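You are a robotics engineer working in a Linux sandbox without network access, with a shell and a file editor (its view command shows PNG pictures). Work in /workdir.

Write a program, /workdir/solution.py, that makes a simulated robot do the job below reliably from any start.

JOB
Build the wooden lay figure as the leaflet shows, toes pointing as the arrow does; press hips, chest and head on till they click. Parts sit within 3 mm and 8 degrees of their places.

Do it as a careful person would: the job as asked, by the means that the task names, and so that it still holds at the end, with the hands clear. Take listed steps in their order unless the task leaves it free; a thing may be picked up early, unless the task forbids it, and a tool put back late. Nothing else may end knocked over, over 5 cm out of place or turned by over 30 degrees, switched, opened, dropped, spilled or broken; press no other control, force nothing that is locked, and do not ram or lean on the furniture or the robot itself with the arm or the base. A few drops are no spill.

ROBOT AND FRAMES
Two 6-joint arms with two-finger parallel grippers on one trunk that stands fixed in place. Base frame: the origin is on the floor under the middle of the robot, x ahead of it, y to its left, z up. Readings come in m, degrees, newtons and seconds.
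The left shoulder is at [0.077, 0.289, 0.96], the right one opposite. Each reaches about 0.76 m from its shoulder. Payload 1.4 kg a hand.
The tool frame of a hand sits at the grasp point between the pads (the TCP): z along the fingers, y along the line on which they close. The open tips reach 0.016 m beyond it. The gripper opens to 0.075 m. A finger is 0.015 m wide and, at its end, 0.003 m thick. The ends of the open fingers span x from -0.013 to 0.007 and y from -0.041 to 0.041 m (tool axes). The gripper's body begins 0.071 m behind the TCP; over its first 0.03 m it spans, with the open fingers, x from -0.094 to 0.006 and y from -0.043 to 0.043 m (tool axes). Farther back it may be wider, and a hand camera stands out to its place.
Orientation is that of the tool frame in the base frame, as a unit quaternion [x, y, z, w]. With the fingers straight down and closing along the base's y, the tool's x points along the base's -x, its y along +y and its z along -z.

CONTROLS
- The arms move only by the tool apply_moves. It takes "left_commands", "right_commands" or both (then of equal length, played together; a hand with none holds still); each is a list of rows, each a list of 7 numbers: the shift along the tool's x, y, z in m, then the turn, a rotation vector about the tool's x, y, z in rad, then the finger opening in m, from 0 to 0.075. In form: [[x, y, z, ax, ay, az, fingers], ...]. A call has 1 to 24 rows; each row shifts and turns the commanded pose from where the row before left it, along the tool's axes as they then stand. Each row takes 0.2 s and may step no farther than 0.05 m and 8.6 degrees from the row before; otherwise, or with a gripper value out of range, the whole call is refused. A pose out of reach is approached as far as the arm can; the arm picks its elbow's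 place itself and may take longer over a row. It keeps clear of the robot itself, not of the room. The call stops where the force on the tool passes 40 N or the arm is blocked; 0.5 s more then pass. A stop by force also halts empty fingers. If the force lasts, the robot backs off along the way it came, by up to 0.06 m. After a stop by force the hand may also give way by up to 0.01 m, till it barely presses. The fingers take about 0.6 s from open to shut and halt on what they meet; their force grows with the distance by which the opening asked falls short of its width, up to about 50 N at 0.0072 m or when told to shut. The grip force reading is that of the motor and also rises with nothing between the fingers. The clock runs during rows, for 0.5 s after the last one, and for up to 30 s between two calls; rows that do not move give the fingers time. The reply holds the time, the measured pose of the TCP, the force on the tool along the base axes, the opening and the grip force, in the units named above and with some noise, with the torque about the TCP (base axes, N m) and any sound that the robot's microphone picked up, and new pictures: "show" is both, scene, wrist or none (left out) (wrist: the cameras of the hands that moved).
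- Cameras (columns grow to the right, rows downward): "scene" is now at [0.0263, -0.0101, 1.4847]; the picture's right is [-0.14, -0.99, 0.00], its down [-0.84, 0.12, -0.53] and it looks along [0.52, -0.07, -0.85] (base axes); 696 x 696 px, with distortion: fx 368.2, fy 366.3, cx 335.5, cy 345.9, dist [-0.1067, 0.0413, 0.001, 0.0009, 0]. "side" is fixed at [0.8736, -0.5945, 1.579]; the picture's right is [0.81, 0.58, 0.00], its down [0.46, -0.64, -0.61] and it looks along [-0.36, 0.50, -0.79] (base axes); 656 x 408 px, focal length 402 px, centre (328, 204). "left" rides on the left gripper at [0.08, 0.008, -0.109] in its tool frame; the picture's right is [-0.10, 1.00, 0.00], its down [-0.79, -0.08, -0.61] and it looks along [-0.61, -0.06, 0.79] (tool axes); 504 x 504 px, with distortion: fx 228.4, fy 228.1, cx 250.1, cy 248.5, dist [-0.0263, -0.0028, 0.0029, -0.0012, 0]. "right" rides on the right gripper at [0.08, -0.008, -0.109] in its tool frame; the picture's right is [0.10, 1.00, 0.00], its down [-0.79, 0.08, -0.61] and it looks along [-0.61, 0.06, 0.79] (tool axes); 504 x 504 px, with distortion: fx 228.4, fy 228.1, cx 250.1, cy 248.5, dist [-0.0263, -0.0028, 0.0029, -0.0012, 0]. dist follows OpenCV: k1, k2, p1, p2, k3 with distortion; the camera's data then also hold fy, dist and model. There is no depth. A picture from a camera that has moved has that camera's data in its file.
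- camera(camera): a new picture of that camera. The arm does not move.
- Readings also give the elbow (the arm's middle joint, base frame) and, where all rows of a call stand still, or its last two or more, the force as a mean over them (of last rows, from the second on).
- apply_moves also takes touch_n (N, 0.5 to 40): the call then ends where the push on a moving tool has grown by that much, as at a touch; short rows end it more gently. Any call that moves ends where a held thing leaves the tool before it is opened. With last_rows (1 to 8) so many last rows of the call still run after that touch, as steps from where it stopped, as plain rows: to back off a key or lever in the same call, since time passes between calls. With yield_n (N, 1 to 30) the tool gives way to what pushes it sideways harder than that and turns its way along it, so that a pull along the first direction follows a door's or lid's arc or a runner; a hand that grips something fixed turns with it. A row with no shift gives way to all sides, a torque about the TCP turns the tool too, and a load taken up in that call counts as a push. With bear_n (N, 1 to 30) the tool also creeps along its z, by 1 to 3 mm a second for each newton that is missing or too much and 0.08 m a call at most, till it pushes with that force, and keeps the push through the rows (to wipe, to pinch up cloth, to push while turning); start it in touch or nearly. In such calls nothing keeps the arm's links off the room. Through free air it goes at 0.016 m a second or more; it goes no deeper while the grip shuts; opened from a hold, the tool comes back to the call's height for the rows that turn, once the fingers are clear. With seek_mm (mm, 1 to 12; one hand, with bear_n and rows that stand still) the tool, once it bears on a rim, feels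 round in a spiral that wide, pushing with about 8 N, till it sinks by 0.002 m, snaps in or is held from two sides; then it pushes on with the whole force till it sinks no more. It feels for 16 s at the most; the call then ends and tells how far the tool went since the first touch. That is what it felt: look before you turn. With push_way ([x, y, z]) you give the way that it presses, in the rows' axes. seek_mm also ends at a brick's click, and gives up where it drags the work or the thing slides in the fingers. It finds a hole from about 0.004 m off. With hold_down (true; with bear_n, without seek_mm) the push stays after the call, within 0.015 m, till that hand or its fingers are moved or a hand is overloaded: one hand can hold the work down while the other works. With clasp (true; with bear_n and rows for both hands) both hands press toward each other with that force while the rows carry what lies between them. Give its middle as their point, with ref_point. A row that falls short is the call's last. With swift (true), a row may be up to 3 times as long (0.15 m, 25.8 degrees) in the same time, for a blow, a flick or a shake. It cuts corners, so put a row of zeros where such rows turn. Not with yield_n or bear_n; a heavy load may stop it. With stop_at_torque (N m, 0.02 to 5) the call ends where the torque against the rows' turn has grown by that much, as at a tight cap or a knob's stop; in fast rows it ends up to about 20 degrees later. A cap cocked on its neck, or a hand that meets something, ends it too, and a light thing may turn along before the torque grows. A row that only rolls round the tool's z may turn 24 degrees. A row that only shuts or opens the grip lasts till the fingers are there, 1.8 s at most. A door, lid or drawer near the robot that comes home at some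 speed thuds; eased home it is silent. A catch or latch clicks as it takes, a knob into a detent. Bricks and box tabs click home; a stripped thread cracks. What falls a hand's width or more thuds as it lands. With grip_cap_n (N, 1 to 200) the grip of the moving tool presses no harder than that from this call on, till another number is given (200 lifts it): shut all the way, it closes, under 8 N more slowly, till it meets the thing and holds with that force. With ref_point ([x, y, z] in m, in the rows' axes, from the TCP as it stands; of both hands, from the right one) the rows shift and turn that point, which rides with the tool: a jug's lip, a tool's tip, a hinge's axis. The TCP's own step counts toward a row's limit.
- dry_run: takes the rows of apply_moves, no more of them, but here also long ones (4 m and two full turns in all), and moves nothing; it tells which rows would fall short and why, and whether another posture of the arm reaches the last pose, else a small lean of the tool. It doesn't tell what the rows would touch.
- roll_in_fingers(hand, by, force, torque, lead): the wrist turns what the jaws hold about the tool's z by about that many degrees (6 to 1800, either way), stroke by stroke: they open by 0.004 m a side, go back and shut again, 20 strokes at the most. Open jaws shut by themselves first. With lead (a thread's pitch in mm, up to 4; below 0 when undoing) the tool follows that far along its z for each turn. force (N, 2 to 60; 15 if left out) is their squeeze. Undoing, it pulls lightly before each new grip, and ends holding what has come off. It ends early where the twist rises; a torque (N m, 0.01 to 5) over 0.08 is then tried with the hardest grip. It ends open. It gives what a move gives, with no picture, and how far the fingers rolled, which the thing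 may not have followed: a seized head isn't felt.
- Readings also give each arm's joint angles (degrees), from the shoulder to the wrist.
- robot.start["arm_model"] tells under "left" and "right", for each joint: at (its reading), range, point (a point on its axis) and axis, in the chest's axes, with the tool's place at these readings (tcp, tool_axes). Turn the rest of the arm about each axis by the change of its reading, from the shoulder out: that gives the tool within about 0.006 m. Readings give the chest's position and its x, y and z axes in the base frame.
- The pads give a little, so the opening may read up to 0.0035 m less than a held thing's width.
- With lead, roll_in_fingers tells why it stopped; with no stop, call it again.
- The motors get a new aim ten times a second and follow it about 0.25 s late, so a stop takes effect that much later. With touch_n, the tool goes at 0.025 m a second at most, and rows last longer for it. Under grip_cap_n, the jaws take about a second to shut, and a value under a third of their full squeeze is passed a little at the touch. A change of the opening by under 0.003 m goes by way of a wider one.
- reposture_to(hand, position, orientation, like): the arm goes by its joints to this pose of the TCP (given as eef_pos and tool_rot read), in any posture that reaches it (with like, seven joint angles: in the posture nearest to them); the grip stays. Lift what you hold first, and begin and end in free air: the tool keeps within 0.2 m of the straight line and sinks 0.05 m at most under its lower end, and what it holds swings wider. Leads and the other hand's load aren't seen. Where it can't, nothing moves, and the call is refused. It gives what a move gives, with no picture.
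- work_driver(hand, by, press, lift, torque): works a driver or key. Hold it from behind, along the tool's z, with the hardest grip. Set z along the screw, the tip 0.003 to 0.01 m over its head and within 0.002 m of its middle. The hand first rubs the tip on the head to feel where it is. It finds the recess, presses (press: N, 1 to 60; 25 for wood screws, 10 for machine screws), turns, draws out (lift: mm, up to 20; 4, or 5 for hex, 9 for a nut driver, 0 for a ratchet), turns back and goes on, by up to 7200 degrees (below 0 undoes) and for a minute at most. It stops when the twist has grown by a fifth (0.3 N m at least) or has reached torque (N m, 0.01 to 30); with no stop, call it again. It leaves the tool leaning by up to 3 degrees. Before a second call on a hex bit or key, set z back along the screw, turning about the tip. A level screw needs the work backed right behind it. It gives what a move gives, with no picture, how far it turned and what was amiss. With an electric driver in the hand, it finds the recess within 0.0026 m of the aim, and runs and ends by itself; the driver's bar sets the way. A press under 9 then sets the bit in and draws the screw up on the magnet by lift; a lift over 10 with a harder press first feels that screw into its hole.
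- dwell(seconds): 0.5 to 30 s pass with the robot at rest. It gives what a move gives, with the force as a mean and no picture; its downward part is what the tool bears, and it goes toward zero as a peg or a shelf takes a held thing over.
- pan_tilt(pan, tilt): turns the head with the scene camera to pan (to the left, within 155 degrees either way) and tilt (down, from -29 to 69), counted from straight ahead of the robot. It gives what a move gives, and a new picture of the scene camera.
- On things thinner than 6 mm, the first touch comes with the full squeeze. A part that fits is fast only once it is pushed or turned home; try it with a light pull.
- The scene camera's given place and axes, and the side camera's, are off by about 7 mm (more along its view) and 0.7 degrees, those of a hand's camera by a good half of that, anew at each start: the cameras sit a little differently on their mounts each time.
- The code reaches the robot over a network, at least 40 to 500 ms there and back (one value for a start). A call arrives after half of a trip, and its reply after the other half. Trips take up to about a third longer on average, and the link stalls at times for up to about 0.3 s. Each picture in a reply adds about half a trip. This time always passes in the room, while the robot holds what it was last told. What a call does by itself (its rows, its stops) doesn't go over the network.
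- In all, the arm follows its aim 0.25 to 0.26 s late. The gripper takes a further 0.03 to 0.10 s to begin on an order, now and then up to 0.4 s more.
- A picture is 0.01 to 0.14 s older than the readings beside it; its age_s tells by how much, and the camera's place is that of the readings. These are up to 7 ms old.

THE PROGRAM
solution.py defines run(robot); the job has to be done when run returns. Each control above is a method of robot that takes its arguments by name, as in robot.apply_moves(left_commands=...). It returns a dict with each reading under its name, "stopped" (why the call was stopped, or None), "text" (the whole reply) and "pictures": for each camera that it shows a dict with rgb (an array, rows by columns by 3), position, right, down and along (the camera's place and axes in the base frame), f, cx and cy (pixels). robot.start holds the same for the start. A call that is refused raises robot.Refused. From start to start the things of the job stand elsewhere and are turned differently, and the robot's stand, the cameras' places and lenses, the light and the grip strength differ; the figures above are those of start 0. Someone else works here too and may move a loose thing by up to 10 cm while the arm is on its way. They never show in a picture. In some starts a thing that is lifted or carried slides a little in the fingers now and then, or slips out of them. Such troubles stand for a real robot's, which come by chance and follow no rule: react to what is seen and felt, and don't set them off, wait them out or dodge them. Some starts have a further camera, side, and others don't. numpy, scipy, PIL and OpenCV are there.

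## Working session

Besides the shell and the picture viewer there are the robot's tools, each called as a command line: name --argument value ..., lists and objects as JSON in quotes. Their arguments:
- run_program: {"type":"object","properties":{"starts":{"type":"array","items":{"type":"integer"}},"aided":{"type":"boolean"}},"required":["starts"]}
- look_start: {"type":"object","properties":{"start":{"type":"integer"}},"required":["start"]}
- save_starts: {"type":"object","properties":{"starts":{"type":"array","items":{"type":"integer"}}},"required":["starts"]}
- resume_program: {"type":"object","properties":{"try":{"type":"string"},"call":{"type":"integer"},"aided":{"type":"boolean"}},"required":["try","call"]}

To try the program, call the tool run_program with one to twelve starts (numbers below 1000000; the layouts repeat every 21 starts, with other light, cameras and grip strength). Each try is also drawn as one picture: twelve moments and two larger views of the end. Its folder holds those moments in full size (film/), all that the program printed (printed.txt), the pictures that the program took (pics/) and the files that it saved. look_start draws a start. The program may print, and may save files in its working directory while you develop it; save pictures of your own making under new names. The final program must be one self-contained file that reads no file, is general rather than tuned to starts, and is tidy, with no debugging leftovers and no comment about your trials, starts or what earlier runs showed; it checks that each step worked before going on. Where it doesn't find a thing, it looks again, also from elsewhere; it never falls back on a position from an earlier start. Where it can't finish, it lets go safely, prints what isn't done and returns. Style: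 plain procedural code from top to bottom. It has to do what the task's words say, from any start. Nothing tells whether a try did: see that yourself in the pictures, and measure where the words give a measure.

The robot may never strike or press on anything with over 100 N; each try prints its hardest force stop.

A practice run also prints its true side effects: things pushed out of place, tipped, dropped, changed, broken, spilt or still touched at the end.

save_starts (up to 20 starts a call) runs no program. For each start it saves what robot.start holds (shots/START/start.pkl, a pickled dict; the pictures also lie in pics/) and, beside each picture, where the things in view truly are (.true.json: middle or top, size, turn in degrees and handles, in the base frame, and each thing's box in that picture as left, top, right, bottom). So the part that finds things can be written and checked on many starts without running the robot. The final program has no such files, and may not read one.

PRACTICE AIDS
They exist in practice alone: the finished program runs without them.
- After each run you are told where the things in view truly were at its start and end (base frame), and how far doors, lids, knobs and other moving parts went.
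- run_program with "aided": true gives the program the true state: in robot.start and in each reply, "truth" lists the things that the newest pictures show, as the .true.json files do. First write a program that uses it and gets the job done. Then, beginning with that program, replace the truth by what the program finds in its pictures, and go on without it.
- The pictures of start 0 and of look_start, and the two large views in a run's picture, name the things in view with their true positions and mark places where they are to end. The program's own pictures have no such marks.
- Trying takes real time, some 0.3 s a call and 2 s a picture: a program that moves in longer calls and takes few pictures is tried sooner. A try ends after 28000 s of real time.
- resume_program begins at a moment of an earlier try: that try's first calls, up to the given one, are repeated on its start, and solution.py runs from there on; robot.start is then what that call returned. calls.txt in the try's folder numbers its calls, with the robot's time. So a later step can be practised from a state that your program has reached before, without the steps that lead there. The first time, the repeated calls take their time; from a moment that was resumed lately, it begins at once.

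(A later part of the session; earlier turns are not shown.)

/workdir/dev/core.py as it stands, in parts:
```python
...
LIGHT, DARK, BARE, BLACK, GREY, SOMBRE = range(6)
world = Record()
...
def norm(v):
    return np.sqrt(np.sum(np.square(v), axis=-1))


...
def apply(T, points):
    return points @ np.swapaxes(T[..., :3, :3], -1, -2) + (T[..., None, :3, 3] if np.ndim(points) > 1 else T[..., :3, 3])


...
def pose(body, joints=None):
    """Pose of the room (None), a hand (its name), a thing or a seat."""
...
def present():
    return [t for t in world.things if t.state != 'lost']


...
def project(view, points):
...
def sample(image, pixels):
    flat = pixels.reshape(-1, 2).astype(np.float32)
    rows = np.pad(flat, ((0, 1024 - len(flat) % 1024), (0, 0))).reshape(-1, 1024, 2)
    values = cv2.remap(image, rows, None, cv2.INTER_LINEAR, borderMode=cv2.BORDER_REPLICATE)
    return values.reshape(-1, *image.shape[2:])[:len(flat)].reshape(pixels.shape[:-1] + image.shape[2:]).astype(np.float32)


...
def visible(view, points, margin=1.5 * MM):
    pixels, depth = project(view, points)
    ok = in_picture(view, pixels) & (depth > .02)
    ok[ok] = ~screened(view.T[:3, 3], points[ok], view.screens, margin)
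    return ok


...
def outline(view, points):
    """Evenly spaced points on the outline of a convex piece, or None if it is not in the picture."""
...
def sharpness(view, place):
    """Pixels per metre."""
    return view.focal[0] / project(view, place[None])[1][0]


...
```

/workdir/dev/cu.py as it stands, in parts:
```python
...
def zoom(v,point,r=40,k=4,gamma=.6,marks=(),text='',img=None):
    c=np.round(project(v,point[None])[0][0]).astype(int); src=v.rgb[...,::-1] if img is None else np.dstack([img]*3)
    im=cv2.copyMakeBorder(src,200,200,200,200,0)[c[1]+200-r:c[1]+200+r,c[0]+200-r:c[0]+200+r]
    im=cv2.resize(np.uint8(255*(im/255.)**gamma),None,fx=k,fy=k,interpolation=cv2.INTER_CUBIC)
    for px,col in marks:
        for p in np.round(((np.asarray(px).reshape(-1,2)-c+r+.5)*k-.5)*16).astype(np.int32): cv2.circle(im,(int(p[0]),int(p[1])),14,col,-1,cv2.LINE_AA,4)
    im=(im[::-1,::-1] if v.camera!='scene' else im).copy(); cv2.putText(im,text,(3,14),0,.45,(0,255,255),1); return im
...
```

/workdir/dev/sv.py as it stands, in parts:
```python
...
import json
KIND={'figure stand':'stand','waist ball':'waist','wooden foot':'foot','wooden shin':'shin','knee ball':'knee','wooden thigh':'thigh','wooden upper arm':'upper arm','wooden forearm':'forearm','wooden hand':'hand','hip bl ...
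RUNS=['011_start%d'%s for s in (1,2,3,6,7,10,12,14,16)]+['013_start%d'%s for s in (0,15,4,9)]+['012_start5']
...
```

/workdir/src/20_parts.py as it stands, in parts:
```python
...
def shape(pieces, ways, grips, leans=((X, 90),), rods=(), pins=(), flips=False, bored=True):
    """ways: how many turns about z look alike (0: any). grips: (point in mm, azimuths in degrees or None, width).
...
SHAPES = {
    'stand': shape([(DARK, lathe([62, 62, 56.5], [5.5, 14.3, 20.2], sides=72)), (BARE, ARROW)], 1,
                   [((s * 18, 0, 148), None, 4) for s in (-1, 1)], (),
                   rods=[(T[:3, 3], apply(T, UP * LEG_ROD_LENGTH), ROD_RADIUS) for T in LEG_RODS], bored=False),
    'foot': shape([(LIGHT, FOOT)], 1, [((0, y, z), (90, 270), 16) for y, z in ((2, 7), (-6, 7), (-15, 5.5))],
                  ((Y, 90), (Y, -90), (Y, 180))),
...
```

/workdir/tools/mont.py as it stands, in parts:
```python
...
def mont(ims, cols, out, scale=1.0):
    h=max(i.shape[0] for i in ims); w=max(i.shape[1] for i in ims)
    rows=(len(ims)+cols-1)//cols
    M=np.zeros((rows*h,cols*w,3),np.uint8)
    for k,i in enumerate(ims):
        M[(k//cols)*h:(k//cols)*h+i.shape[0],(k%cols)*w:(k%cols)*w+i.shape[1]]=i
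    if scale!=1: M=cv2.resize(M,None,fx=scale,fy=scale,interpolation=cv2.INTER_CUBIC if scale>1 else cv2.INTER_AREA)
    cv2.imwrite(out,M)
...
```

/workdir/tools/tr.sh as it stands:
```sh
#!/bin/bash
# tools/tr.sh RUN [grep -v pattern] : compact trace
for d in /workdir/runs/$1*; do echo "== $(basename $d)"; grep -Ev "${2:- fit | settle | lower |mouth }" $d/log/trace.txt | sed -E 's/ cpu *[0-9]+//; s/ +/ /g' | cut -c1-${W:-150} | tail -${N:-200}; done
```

```bash
cd /workdir; export OMP_NUM_THREADS=1 OPENBLAS_NUM_THREADS=1; python dev/r1.py 011_start3 011_start6 011_start7 011_start14 011_start16 > /tmp/o1 2>&1 & python dev/r1.py 013_start0 013_start15 013_start4 013_start9 012_start5; wait; cat /tmp/o1
```

```text
013_start0 21 places 31 s
  BAD [] LOST []
   stand 40/51stan, hips 13, waist 4, chest 32, head 16, foot 9, shin 10, knee 9/19knee~, thigh 5, upper arm 8, forearm 6, hand 8, foot 16, shin 10, knee 12/20knee~, thigh 6, upper arm 12, forearm 20/31hand, hand 8/23hand
013_start15 20 places 26 s
  BAD [] LOST []
   stand 26/39stan, hips 14, waist 10, chest 10, head 15, foot 7, shin 5, knee 10/22knee~, thigh 5, upper arm 7, forearm 6, hand 8, foot 36/49hand, shin 21, knee 11/23knee~, thigh 5, upper arm 9, forearm 7, hand 12
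013_start4 20 places 28 s
  BAD [] LOST []
   stand 30/44stan, hips 11/21hips~, waist 7, chest 15, head 14, foot 7/11foot~, shin 12, knee 5/15knee~, thigh 3, upper arm 6, forearm 3, hand 9, foot 12/23foot~, shin 13, knee 12/20knee~, thigh 4, upper arm 24/34hand, forearm 12, hand 11
013_start9 22 places 18 s
  BAD [] LOST []
   stand 38/48stan, hips 18/28hips~, waist 6, chest 21, head 15, foot 11/17foot~, shin 8, knee 4/14knee~, thigh 6, upper arm 3, forearm 3, hand 11, foot 15/18foot~, shin 12, knee 9/17knee~, thigh 13, upper arm 5, forearm 11, hand 37/38hand
012_start5 26 places 18 s
  BAD [] LOST []
   stand 33/46stan, hips 12/26hips~, waist 10, chest 17, head 11, foot 9, shin 7, knee 3/16knee~, thigh 8, upper arm 4, forearm 4, hand 7, foot 14, shin 10, knee 7/18knee~, thigh 10, upper arm 10/21hand, forearm 6, hand 11
011_start3 21 places 27 s
  BAD [] LOST []
   stand 23, hips 13/24hips~, waist 13/24wais~, chest 20, head 14, foot 16/25foot~, shin 6, knee 5/17knee~, thigh 8, upper arm 11/19knee, forearm 4, hand 9, foot 21, shin 9, knee 16/19knee~, thigh 24, upper arm 14/28hand, forearm 14, hand 32
011_start6 26 places 31 s
  BAD [] LOST []
   stand 40, hips 9/23hips~, waist 4, chest 14, head 12, foot 7/22foot~, shin 9, knee 4/13knee~, thigh 9, upper arm 2, forearm 1, hand 9, foot 8, shin 10, knee 6/13knee~, thigh 12, upper arm 24/26hand, forearm 9, hand 13/27hand
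011_start7 19 places 26 s
  BAD ['foot(tilt 0)@[0.31 0.33]->none'] LOST ['foot']
   stand 33/46stan, hips 16, waist 7, chest 21, head 19, foot 25, shin 7, knee 7/12knee~, thigh 17, upper arm 5, forearm 20, hand 10, shin 22, knee 46/53knee~, thigh 26, upper arm 16/30hand, forearm 35/49hand, hand 16/28hand
011_start14 21 places 17 s
  BAD [] LOST []
   stand 30/44stan, hips 11/24hips~, waist~43 17/24wais~, chest 13, head 14, foot 9/19foot~, shin 3, knee 5/14knee~, thigh 7, upper arm 4, forearm 10, hand 8, foot 12, shin 5, knee 8/15knee~, thigh 8, upper arm 16/24hand, forearm 16/26hand, hand 8
011_start16 22 places 18 s
  BAD ['foot(tilt 0)@[0.2  0.12]->none'] LOST []
   stand 28, hips 16, waist 6, chest 24, head 13, foot 23, shin 8, knee 3/11knee~, thigh 14, upper arm 5, forearm 1, hand 6, foot 51/5uppe, shin 9, knee 10/20knee~, thigh 25, upper arm 5, forearm 4, hand 26
```

```bash
cd /workdir; cat > dev/r2.py <<'E'
import sys,time; sys.path.insert(0,'/workdir/dev')
from r1 import *; from cu import zoom
def load(run):
    w,views,truth=pickle.load(open(f'/tmp/sv_{run}.pkl','rb')); vars(world).update(w)
    for t in world.things: t.shape=SHAPES[t.kind]
    return views,truth
if __name__=='__main__':
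  ims=[]
  for run,x,y in [('011_start1',.364,.337),('011_start1',.57,.46),('011_start1',.36,-.27),('011_start2',.56,.4),('011_start7',.31,.33),('011_start16',.2,.12),('011_start10',None,'waist'),('011_start14',None,'waist')]:
    views,truth=load(run)
    c=np.array([x,y,.745]) if x else pose(next(t for t in world.things if t.kind==y))[:3,3]
    t=min(present(),key=lambda t:norm(pose(t)[:2,3]-c[:2])); near=norm(pose(t)[:2,3]-c[:2])<.03
    if near: c=apply(pose(t),t.shape.middle)
    vs=sorted([v for v in views if visible(v,c[None]).all()],key=lambda v:-sharpness(v,c))[:4]; row=[]
    for v in vs:
        o=outline(v,apply(pose(t),t.shape.points)) if near else None
        row+=[zoom(v,c,26,4,marks=[(o.pixels,(0,255,0))] if o else [],text=f'{run[4:]} {v.camera[0]} {sharpness(v,c):.0f}'),zoom(v,c,26,4,1,img=255-v.material[BARE])]
    ims+=row+[np.zeros_like(ims[0] if ims else row[0])]*(8-len(row))
  mont(ims,8,'/workdir/view/a.png')
E
python dev/r2.py
```

```text
(no output)
```

View /workdir/view/a.png

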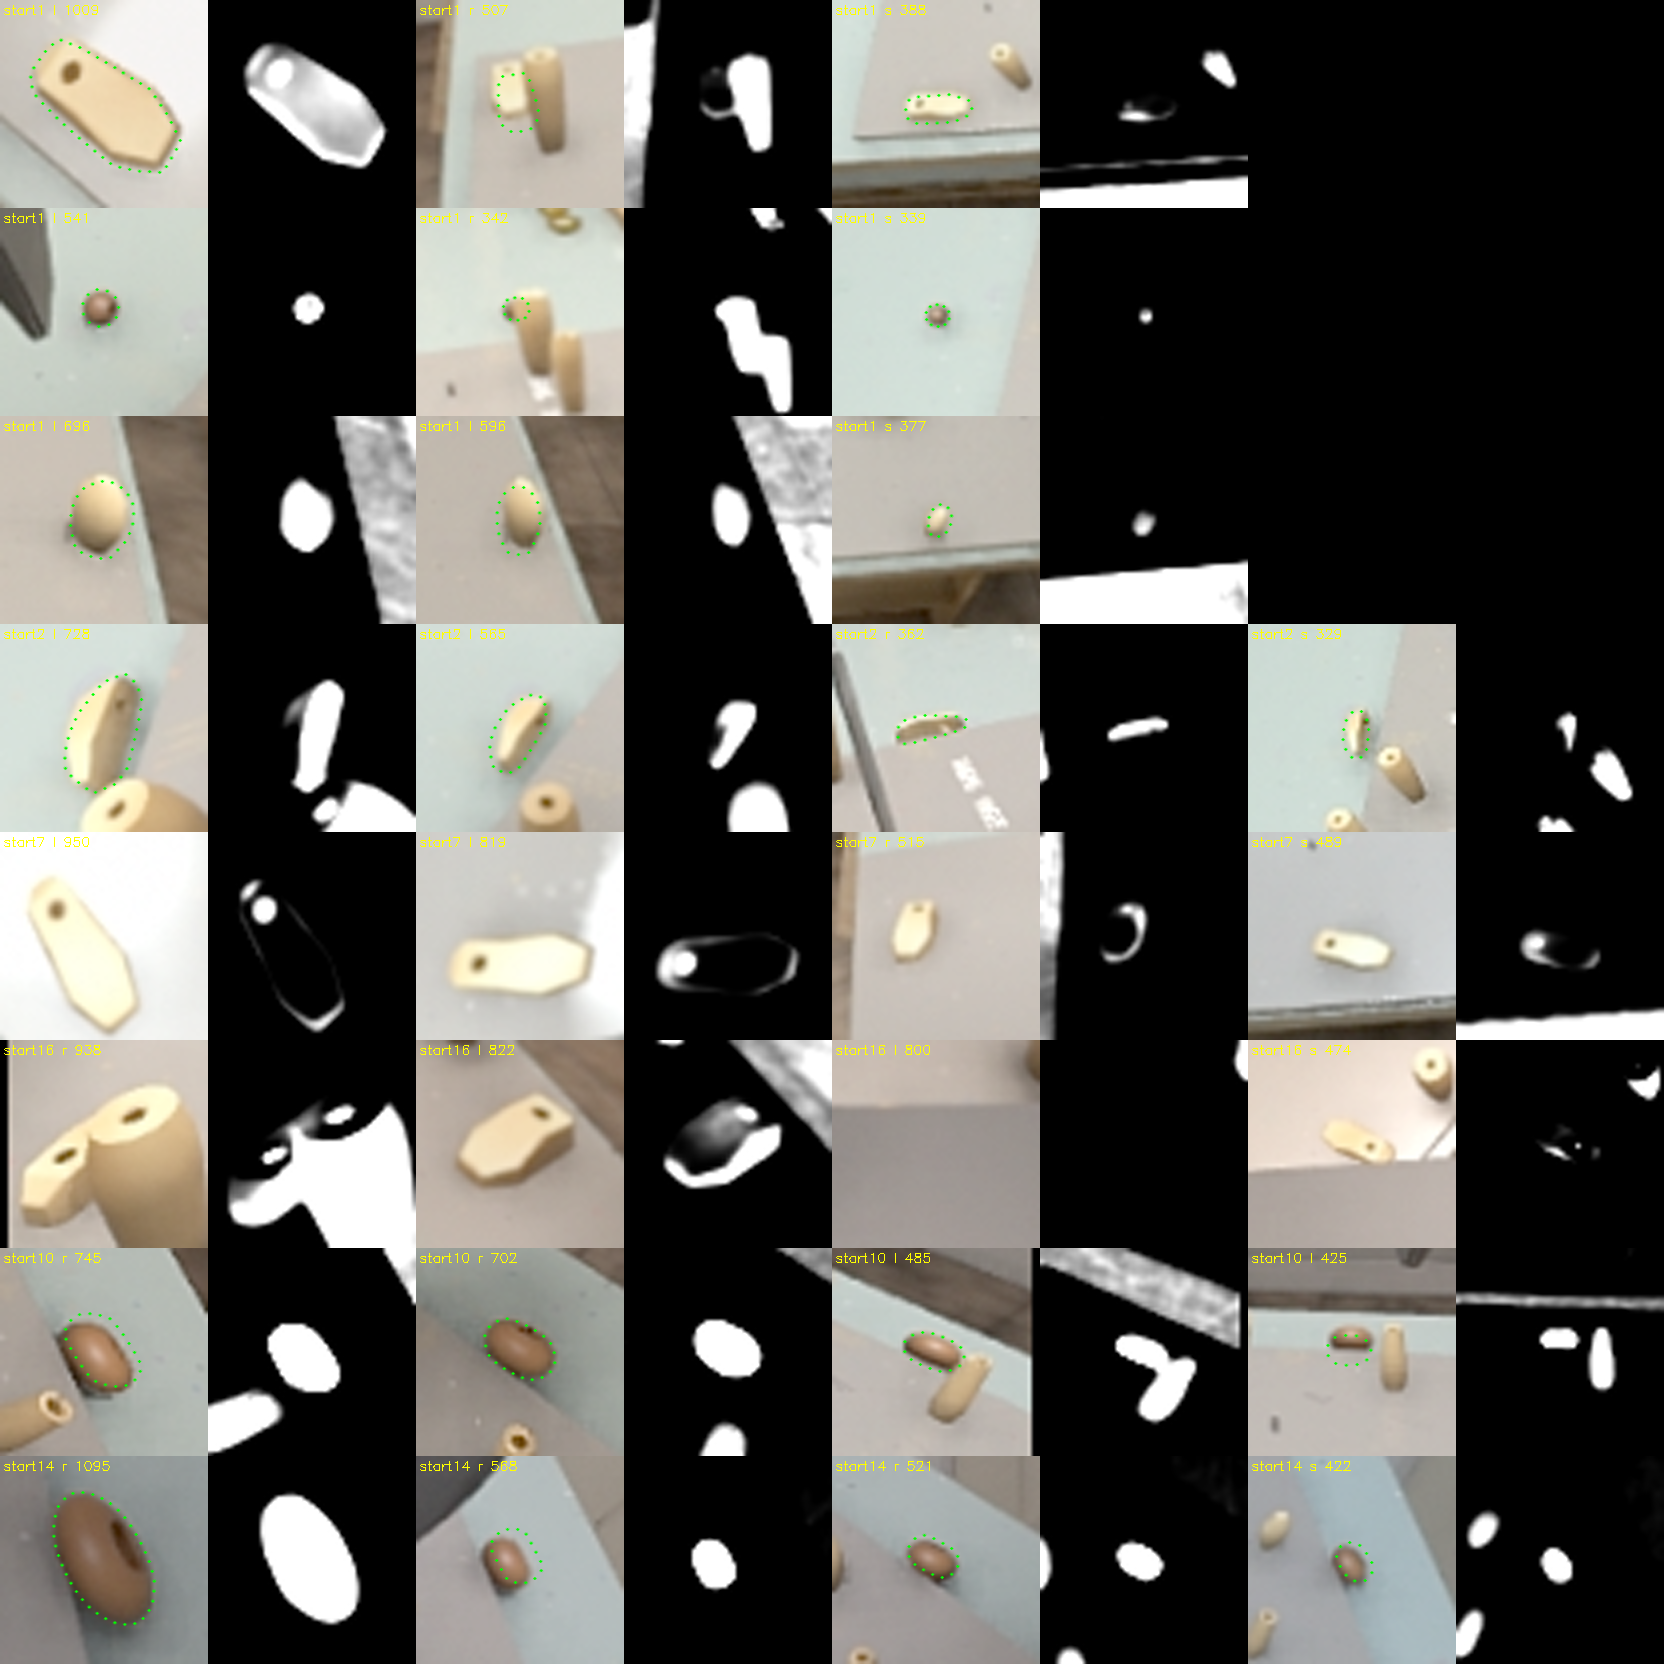

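```bash
cd /workdir; cat > dev/r3.py <<'E'
import sys,time; sys.path.insert(0,'/workdir/dev')
from r2 import *
for run in RUNS:
    views,truth=load(run); print(run,{c:np.round(t,2).tolist() for c,t in world.tint.items()})
    if run[-2:] not in('t1','t7','16','t2'): continue
    for t in truth:
        if t['name']!='wooden foot': continue
        c=np.array(t['centre']); ts=min(present(),key=lambda t:norm(pose(t)[:2,3]-c[:2]))
        c=apply(pose(ts),ts.shape.middle) if norm(pose(ts)[:2,3]-c[:2])<.03 else c
        out=[]
        for v in views:
            if visible(v,c[None]).all():
                p=project(v,np.array([c+[0,0,.004],c+[.025,.025,-.005]]))[0]; a,b=sample(v.rgb,p); out.append(f"{v.camera[0]}{a.astype(int).tolist()}/{b.astype(int).tolist()}")
        print('   ',' '.join(out).replace(', ',','))
E
python dev/r3.py
```

```text
011_start1 {'left': [0.9300000071525574, 1.0, 1.1100000143051147], 'right': [0.9300000071525574, 1.0, 1.100000023841858], 'scene': [0.9599999785423279, 1.0, 1.0800000429153442]}
    s[253,240,184]/[177,170,159] r[244,228,174]/[181,167,151] l[232,194,138]/[182,175,164]
    s[247,225,163]/[178,172,160] r[255,236,177]/[188,176,161] r[255,242,173]/[188,175,158] r[189,162,112]/[171,159,144] l[244,218,153]/[173,162,147] l[247,224,159]/[166,155,140] l[211,168,107]/[153,143,130]
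011_start2 {'left': [0.949999988079071, 1.0, 1.0700000524520874], 'right': [0.9399999976158142, 1.0, 1.0700000524520874], 'scene': [0.9800000190734863, 1.0, 1.0800000429153442]}
    s[255,222,163]/[164,160,150] r[255,216,158]/[156,147,138] l[252,201,128]/[162,154,144] l[207,166,114]/[131,125,116]
    s[253,235,174]/[181,200,191] r[189,171,135]/[189,202,192] l[254,223,152]/[182,197,188] l[250,228,159]/[193,209,199]
011_start3 {'left': [0.9200000166893005, 1.0, 1.0700000524520874], 'right': [0.9200000166893005, 1.0, 1.090000033378601], 'scene': [0.8899999856948853, 1.0, 1.0800000429153442]}
011_start6 {'left': [0.9200000166893005, 1.0, 1.100000023841858], 'right': [0.9300000071525574, 1.0, 1.100000023841858], 'scene': [0.9399999976158142, 1.0, 1.1200000047683716]}
011_start7 {'left': [0.9900000095367432, 1.0, 1.0499999523162842], 'right': [0.9399999976158142, 1.0, 1.0700000524520874], 'scene': [1.0199999809265137, 1.0, 1.0099999904632568]}
    s[240,211,149]/[160,163,164] r[249,203,133]/[160,150,141] r[235,191,128]/[152,144,137] r[231,181,114]/[155,147,137] l[220,208,169]/[167,158,148] l[255,218,150]/[148,145,138] l[255,250,181]/[150,149,141]
    s[153,155,145]/[166,170,170] r[145,112,67]/[179,168,157] r[164,151,136]/[183,173,161] l[254,254,254]/[254,254,254] l[161,160,153]/[182,179,173]
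011_start10 {'left': [0.949999988079071, 1.0, 1.0499999523162842], 'right': [0.9200000166893005, 1.0, 1.0800000429153442], 'scene': [0.949999988079071, 1.0, 1.059999942779541]}
011_start12 {'left': [0.9700000286102295, 1.0, 1.059999942779541], 'right': [1.0, 1.0, 1.0299999713897705], 'scene': [0.9900000095367432, 1.0, 1.0499999523162842]}
011_start14 {'left': [0.9399999976158142, 1.0, 1.0299999713897705], 'right': [0.9399999976158142, 1.0, 1.0099999904632568], 'scene': [1.0199999809265137, 1.0, 0.9700000286102295]}
011_start16 {'left': [0.8899999856948853, 1.0, 1.1100000143051147], 'right': [0.9200000166893005, 1.0, 1.090000033378601], 'scene': [0.8799999952316284, 1.0, 1.1299999952316284]}
    s[245,213,148]/[222,198,179] r[240,205,134]/[187,174,160] l[114,105,101]/[173,156,142] l[238,202,146]/[161,143,131]
    s[255,239,166]/[196,173,153] r[255,247,183]/[189,175,160] r[255,243,174]/[190,175,161] l[236,210,154]/[164,147,132] l[241,208,149]/[162,145,131] l[202,154,97]/[135,119,106]
013_start0 {'left': [0.9300000071525574, 1.0, 1.0499999523162842], 'right': [0.949999988079071, 1.0, 1.0199999809265137], 'scene': [0.9599999785423279, 1.0, 1.0099999904632568]}
013_start15 {'left': [0.9800000190734863, 1.0, 1.059999942779541], 'right': [1.1399999856948853, 1.0, 0.9700000286102295], 'scene': [0.9599999785423279, 1.0, 1.0700000524520874]}
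013_start4 {'left': [0.9700000286102295, 1.0, 1.0499999523162842], 'right': [0.9700000286102295, 1.0, 1.0499999523162842], 'scene': [0.9599999785423279, 1.0, 1.0399999618530273]}
013_start9 {'left': [0.9599999785423279, 1.0, 1.059999942779541], 'right': [0.9300000071525574, 1.0, 1.090000033378601], 'scene': [0.9599999785423279, 1.0, 1.0499999523162842]}
012_start5 {'left': [0.9700000286102295, 1.0, 1.0499999523162842], 'right': [0.949999988079071, 1.0, 1.0499999523162842], 'scene': [0.9399999976158142, 1.0, 1.0700000524520874]}
```

```bash
cd /workdir; cat > /tmp/l.py <<'E'
import glob,pickle,sys,numpy as np
for run in sorted(glob.glob('runs/009*')+glob.glob('runs/01[0-3]*')):
    fs=sorted(glob.glob(run+'/log/0*.pkl')); prev=None; last=None
    for f in fs[:140]:
        n,k,e=pickle.load(open(f,'rb')); tr=e.get('truth')
        if not tr: continue
        if prev is None: prev=[(t['name'],np.array(t['centre']),t['yaw']) for t in tr]; continue
        for t in tr:
            c=np.array(t['centre']); same=[p for p in prev if p[0]==t['name']]
            if not same: prev.append((t['name'],c,t['yaw'])); continue
            p=min(same,key=lambda p:np.linalg.norm(p[1]-c)); d=np.linalg.norm(p[1]-c)
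            hd=min(np.linalg.norm(np.array(e[h+'_eef_pos'])-c) for h in('left','right'))
            if d>.015:
                if hd>.09 and abs(p[1][2]-c[2])<.01: print(run[5:],f[-8:-4],e['time'],t['name'],p[1],p[2],'->',c,t['yaw'],t['tilt'],'hand dist %.2f'%hd)
                prev=[q for q in prev if q is not p]+[(t['name'],c,t['yaw'])]
E
python /tmp/l.py | head -40; cat runs/011_start8/printed.txt | tail -12; cat runs/012_start5/log/trace.txt | tail -12 | cut -c1-200
```

```text
010_start15 0094 215.2 wooden foot [ 0.478 -0.057  0.765] -90.0 -> [ 0.478 -0.022  0.765] -83.0 0 hand dist 0.22
010_start15 0094 215.2 wooden foot [ 0.478 -0.022  0.765] -83.0 -> [ 0.478 -0.057  0.765] -90.0 0 hand dist 0.20
010_start15 0095 218.6 wooden foot [ 0.478 -0.057  0.765] -90.0 -> [ 0.478 -0.022  0.765] -83.0 0 hand dist 0.11
010_start15 0095 218.6 wooden foot [ 0.478 -0.022  0.765] -83.0 -> [ 0.478 -0.057  0.765] -90.0 0 hand dist 0.12
010_start15 0096 219.6 wooden foot [ 0.478 -0.057  0.765] -90.0 -> [ 0.478 -0.022  0.765] -83.0 0 hand dist 0.11
010_start15 0096 219.6 wooden foot [ 0.478 -0.022  0.765] -83.0 -> [ 0.478 -0.057  0.765] -90.0 0 hand dist 0.12
010_start15 0097 221.4 wooden foot [ 0.478 -0.022  0.765] -83.0 -> [ 0.478 -0.057  0.765] -90.0 0 hand dist 0.10
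010_start15 0098 222.4 wooden foot [ 0.478 -0.022  0.765] -83.0 -> [ 0.478 -0.057  0.765] -90.0 0 hand dist 0.10
010_start15 0099 226.1 wooden foot [ 0.478 -0.022  0.765] -83.0 -> [ 0.478 -0.057  0.765] -90.0 0 hand dist 0.11
010_start15 0100 227.2 wooden foot [ 0.478 -0.022  0.765] -83.0 -> [ 0.478 -0.057  0.765] -90.0 0 hand dist 0.11
010_start15 0101 228.8 wooden foot [ 0.478 -0.022  0.765] -83.0 -> [ 0.478 -0.057  0.765] -90.0 0 hand dist 0.11
010_start15 0102 229.8 wooden foot [ 0.478 -0.022  0.765] -83.0 -> [ 0.478 -0.057  0.765] -90.0 0 hand dist 0.11
010_start15 0103 233.6 wooden foot [ 0.478 -0.022  0.765] -83.0 -> [ 0.478 -0.057  0.765] -90.0 0 hand dist 0.11
010_start15 0104 236.9 wooden foot [ 0.478 -0.057  0.765] -90.0 -> [ 0.478 -0.022  0.765] -83.0 0 hand dist 0.19
010_start15 0104 236.9 wooden foot [ 0.478 -0.022  0.765] -83.0 -> [ 0.478 -0.057  0.765] -90.0 0 hand dist 0.19
010_start15 0105 237.9 wooden foot [ 0.478 -0.057  0.765] -90.0 -> [ 0.478 -0.022  0.765] -83.0 0 hand dist 0.19
010_start15 0105 237.9 wooden foot [ 0.478 -0.022  0.765] -83.0 -> [ 0.478 -0.057  0.765] -90.0 0 hand dist 0.19
010_start15 0106 242.0 wooden foot [ 0.478 -0.057  0.765] -90.0 -> [ 0.478 -0.022  0.765] -83.0 0 hand dist 0.17
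010_start15 0106 242.0 wooden foot [ 0.478 -0.022  0.765] -83.0 -> [ 0.478 -0.057  0.765] -90.0 0 hand dist 0.17
010_start15 0107 243.0 wooden foot [ 0.478 -0.057  0.765] -90.0 -> [ 0.478 -0.022  0.765] -83.0 0 hand dist 0.17
010_start15 0107 243.0 wooden foot [ 0.478 -0.022  0.765] -83.0 -> [ 0.478 -0.057  0.765] -90.0 0 hand dist 0.17
010_start15 0108 247.1 wooden foot [ 0.478 -0.057  0.765] -90.0 -> [ 0.478 -0.022  0.765] -83.0 0 hand dist 0.17
010_start15 0108 247.1 wooden foot [ 0.478 -0.022  0.765] -83.0 -> [ 0.478 -0.057  0.765] -90.0 0 hand dist 0.17
010_start15 0109 248.1 wooden foot [ 0.478 -0.057  0.765] -90.0 -> [ 0.478 -0.022  0.765] -83.0 0 hand dist 0.17
010_start15 0109 248.1 wooden foot [ 0.478 -0.022  0.765] -83.0 -> [ 0.478 -0.057  0.765] -90.0 0 hand dist 0.17
010_start15 0110 252.2 wooden foot [ 0.478 -0.057  0.765] -90.0 -> [ 0.478 -0.022  0.765] -83.0 0 hand dist 0.16
010_start15 0110 252.2 wooden foot [ 0.478 -0.022  0.765] -83.0 -> [ 0.478 -0.057  0.765] -90.0 0 hand dist 0.16
010_start15 0111 253.2 wooden foot [ 0.478 -0.057  0.765] -90.0 -> [ 0.478 -0.022  0.765] -83.0 0 hand dist 0.16
010_start15 0111 253.2 wooden foot [ 0.478 -0.022  0.765] -83.0 -> [ 0.478 -0.057  0.765] -90.0 0 hand dist 0.16
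010_start15 0115 261.4 wooden foot [ 0.478 -0.057  0.765] -90.0 -> [ 0.478 -0.022  0.765] -83.0 0 hand dist 0.09
010_start15 0116 262.3 wooden foot [ 0.478 -0.057  0.765] -90.0 -> [ 0.478 -0.022  0.765] -83.0 0 hand dist 0.09
010_start15 0117 267.3 wooden foot [ 0.478 -0.057  0.765] -90.0 -> [ 0.478 -0.022  0.765] -83.0 0 hand dist 0.27
010_start15 0117 267.3 wooden foot [ 0.478 -0.022  0.765] -83.0 -> [ 0.478 -0.057  0.765] -90.0 0 hand dist 0.29
010_start15 0118 270.1 wooden foot [ 0.478 -0.057  0.765] -90.0 -> [ 0.478 -0.022  0.765] -83.0 0 hand dist 0.42
010_start15 0118 270.1 wooden foot [ 0.478 -0.022  0.765] -83.0 -> [ 0.478 -0.057  0.765] -90.0 0 hand dist 0.45
010_start15 0119 271.1 wooden foot [ 0.478 -0.057  0.765] -90.0 -> [ 0.478 -0.022  0.765] -83.0 0 hand dist 0.42
010_start15 0119 271.1 wooden foot [ 0.478 -0.022  0.765] -83.0 -> [ 0.478 -0.057  0.765] -90.0 0 hand dist 0.46
010_start15 0120 272.8 wooden foot [ 0.478 -0.057  0.765] -90.0 -> [ 0.478 -0.022  0.765] -83.0 0 hand dist 0.42
010_start15 0120 272.8 wooden foot [ 0.478 -0.022  0.765] -83.0 -> [ 0.478 -0.057  0.765] -90.0 0 hand dist 0.46
010_start15 0121 273.8 wooden foot [ 0.478 -0.057  0.765] -90.0 -> [ 0.478 -0.022  0.765] -83.0 0 hand dist 0.42
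    try: return f(*a, **k)
                ~^^^^^^^^^
  File "solution.py", line 1335, in survey
    views += [look_down(hand, apply(T, np.array([x, y, 0])), swing * DEG, dip * DEG, .3) for x, y, swing, dip in places]
              ~~~~~~~~~^^^^^^^^^^^^^^^^^^^^^^^^^^^^^^^^^^^^^^^^^^^^^^^^^^^^^^^^^^^^^^^^^
  File "solution.py", line 1309, in look_down
    travel(hand, viewpoint(hand, target, lambda d, r: 5 * norm(d - wish) + 12 * abs(r - distance), spheres), WIDEST)
    ~~~~~~^^^^^^^^^^^^^^^^^^^^^^^^^^^^^^^^^^^^^^^^^^^^^^^^^^^^^^^^^^^^^^^^^^^^^^^^^^^^^^^^^^^^^^^^^^^^^^^^^^^^^^^^^^
  File "solution.py", line 1083, in travel
    raise Setback(f'the {hand} arm did not arrive')
<run_path>.Setback: the left arm did not arrive
[  24     42s cpu   2] end; real 49 MB 152Traceback (most recent call last):
  File "/tmp/l.py", line 14, in <module>
    if hd>.09 and abs(p[1][2]-c[2])<.01: print(run[5:],f[-8:-4],e['time'],t['name'],p[1],p[2],'->',c,t['yaw'],t['tilt'],'hand dist %.2f'%hd)
                                         ~~~~~^^^^^^^^^^^^^^^^^^^^^^^^^^^^^^^^^^^^^^^^^^^^^^^^^^^^^^^^^^^^^^^^^^^^^^^^^^^^^^^^^^^^^^^^^^^^^^
BrokenPipeError: [Errno 32] Broken pipe
cat: runs/012_start5/log/trace.txt: No such file or directory
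```

```bash
cd /workdir; cat > /tmp/l.py <<'E'
import glob,pickle,sys,numpy as np
for run in sorted(glob.glob('runs/009*')+glob.glob('runs/01[0-3]*')):
    fs=sorted(glob.glob(run+'/log/0*.pkl')); seen=None
    for f in fs[:330]:
        n,k,e=pickle.load(open(f,'rb')); tr=e.get('truth')
        if not tr: continue
        if seen is None: seen=[(t['name'],np.array(t['centre']),t['yaw']) for t in tr]; continue
        for t in tr:
            c=np.array(t['centre']); same=[p for p in seen if p[0]==t['name']]
            if not same: seen.append((t['name'],c,t['yaw'])); continue
            p=min(same,key=lambda p:np.linalg.norm(p[1]-c)); d=np.linalg.norm(p[1]-c)
            hd=min(np.linalg.norm(np.array(e[h+'_eef_pos'])-c) for h in('left','right'))
            if d>.012:
                if hd>.09 and t['foot_top_z'][0]<.745: print(run[5:],f[-8:-4],e['time'],t['name'],p[1],p[2],'->',c,t['yaw'],t['tilt'],'hand dist %.2f'%hd)
                seen.append((t['name'],c,t['yaw']))
E
python /tmp/l.py | head -40; tail -5 runs/012_start5/printed.txt | cut -c1-200; tail -5 runs/009_start5/printed.txt | cut -c1-200
```

```text
010_start5 0032 70.3 wooden foot [0.543 0.254 0.745] -79.0 -> [0.618 0.345 0.745] -17.0 0 hand dist 0.13
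011_start14 0003 5.7 wooden forearm [ 0.317 -0.175  0.756] -63.0 -> [ 0.518 -0.379  0.756] 104.0 0 hand dist 0.43
012_start5 0037 80.3 wooden foot [0.543 0.254 0.745] -79.0 -> [0.583 0.141 0.747] -53.0 95 hand dist 0.25
013_start9 0037 91.3 figure stand [0.493 0.043 0.838] -172.0 -> [0.471 0.039 0.82 ] -172.0 0 hand dist 0.17
    ~~~~^^^^^^^^^^^^^^^^^^^^^^^^^^^^^^^^^^^^^^^^^^^^^^^^^^^^^^^^^^^^^^^^^^^^^^^^^^^
  File "solution.py", line 1066, in play
    raise Setback(f'the {hand} arm was stopped: {reply["stopped"]}')
<run_path>.Setback: the left arm was stopped: stopped in row 8 (left hand): the held thing left the tool; the commanded pose is now the measured one
[  37     80s cpu  19] end; real 96 MB 210
                ~~~~~~^^^^^^^^^^^^^^^^^^^^^
  File "solution.py", line 1342, in refit
    raise Setback(f'the {misfits[0].kind} is not where it should be')
<run_path>.Setback: the foot is not where it should be
[  30     64s cpu  15] end; real 68 MB 206
```

```bash
cd /workdir; N=150 W=130 tools/tr.sh 025 " fit | lower "
```

```text
== 025_start0
[ 581 1209s] left [ 0.04 0.27 -0.41 0.43 0.03 0.05] time: 1208.6
left_eef_pos: [0.5063, 0.0784, 1.1097]
left_tool_rot: [-0.012, 0.854, -0.28, 0.438]
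left_contact_force: [1.2, -0.3, -0.2]
left_ft_torque: [0.04, 0.01, 0.0]
left_opening: 0.0211
left_finger_force: 0.0
left_joint angles: [20.8, 7.9, 0.0, 88.6, 21.3, 80.4, 28.3]
left_elbow: [0.1131, 0.2791
[ 582 1209s] right [ 0.01 0.02 -0.01 -0.02 0. 0. ] 
[ 582 1209s] pick hand@[0.76, -0.283, 0.738] lean0 right cost 3.6 tilt 55
[ 589 1233s] miss [-2.17 0.05 -1.29]
[ 594 1243s] miss [-0.9 -0.73 -0.13]
[ 598 1250s] thread hand@[0.759, -0.281, 0.76] lean1 hand seat [0.543, -0.084, 1.051]
[ 605 1266s] aim [-1.09 0.08 1.75]
[ 611 1279s] aim [-0.49 -0.03 1.22]
[ 614 1284s] mouth [ -0.24 0.36 -10.92]
[ 614 1284s] seat hand@[0.541, -0.083, 1.051] lean28 hand seat [0.542, -0.083, 1.051] 
[ 617 1289s] seated hand [-0.69 -1.01]
[ 617 1289s] inspect hand seat [0.542, -0.083, 1.051]
[ 622 1306s] seated hand [-1. -1.58]
[ 622 1306s] pick hand@[0.74, -0.25, 0.738] lean0 right cost 6.7 tilt 49 REST
[ 629 1328s] miss [-1.64 -0.81 0.12]
[ 634 1338s] miss [-1.65 -0.3 -0.56]
[ 638 1344s] put_down hand@[0.739, -0.251, 0.759] lean1 
[ 645 1359s] pick hand@[0.421, -0.161, 0.739] lean0 left cost 1.1 tilt 49
[ 652 1383s] miss [-2.33 0.85 -0.03]
[ 657 1393s] miss [-1.95 1.2 -0.88]
[ 662 1403s] miss [-2.14 0.92 -0.3 ]
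[ 668 1416s] thread hand@[0.419, -0.161, 0.765] lean0 hand seat [0.539, 0.063, 1.052]
[ 675 1434s] aim [1.13 0.03 3.06]
[ 681 1447s] aim [ 0.54 -1.34 1.71]
[ 687 1459s] aim [-0.15 0.21 4.22]
[ 691 1466s] mouth [-0.34 0.52 -8.3 ]
[ 691 1466s] seat hand@[0.54, 0.064, 1.054] lean28 hand seat [0.541, 0.063, 1.052] 
[ 695 1473s] seated hand [-0.61 -0.16]
[ 695 1473s] inspect hand seat [0.541, 0.063, 1.052]
[ 700 1490s] seated hand [-0.94 -0.23]
[ 702 1498s] end; real 605 MB 141
```

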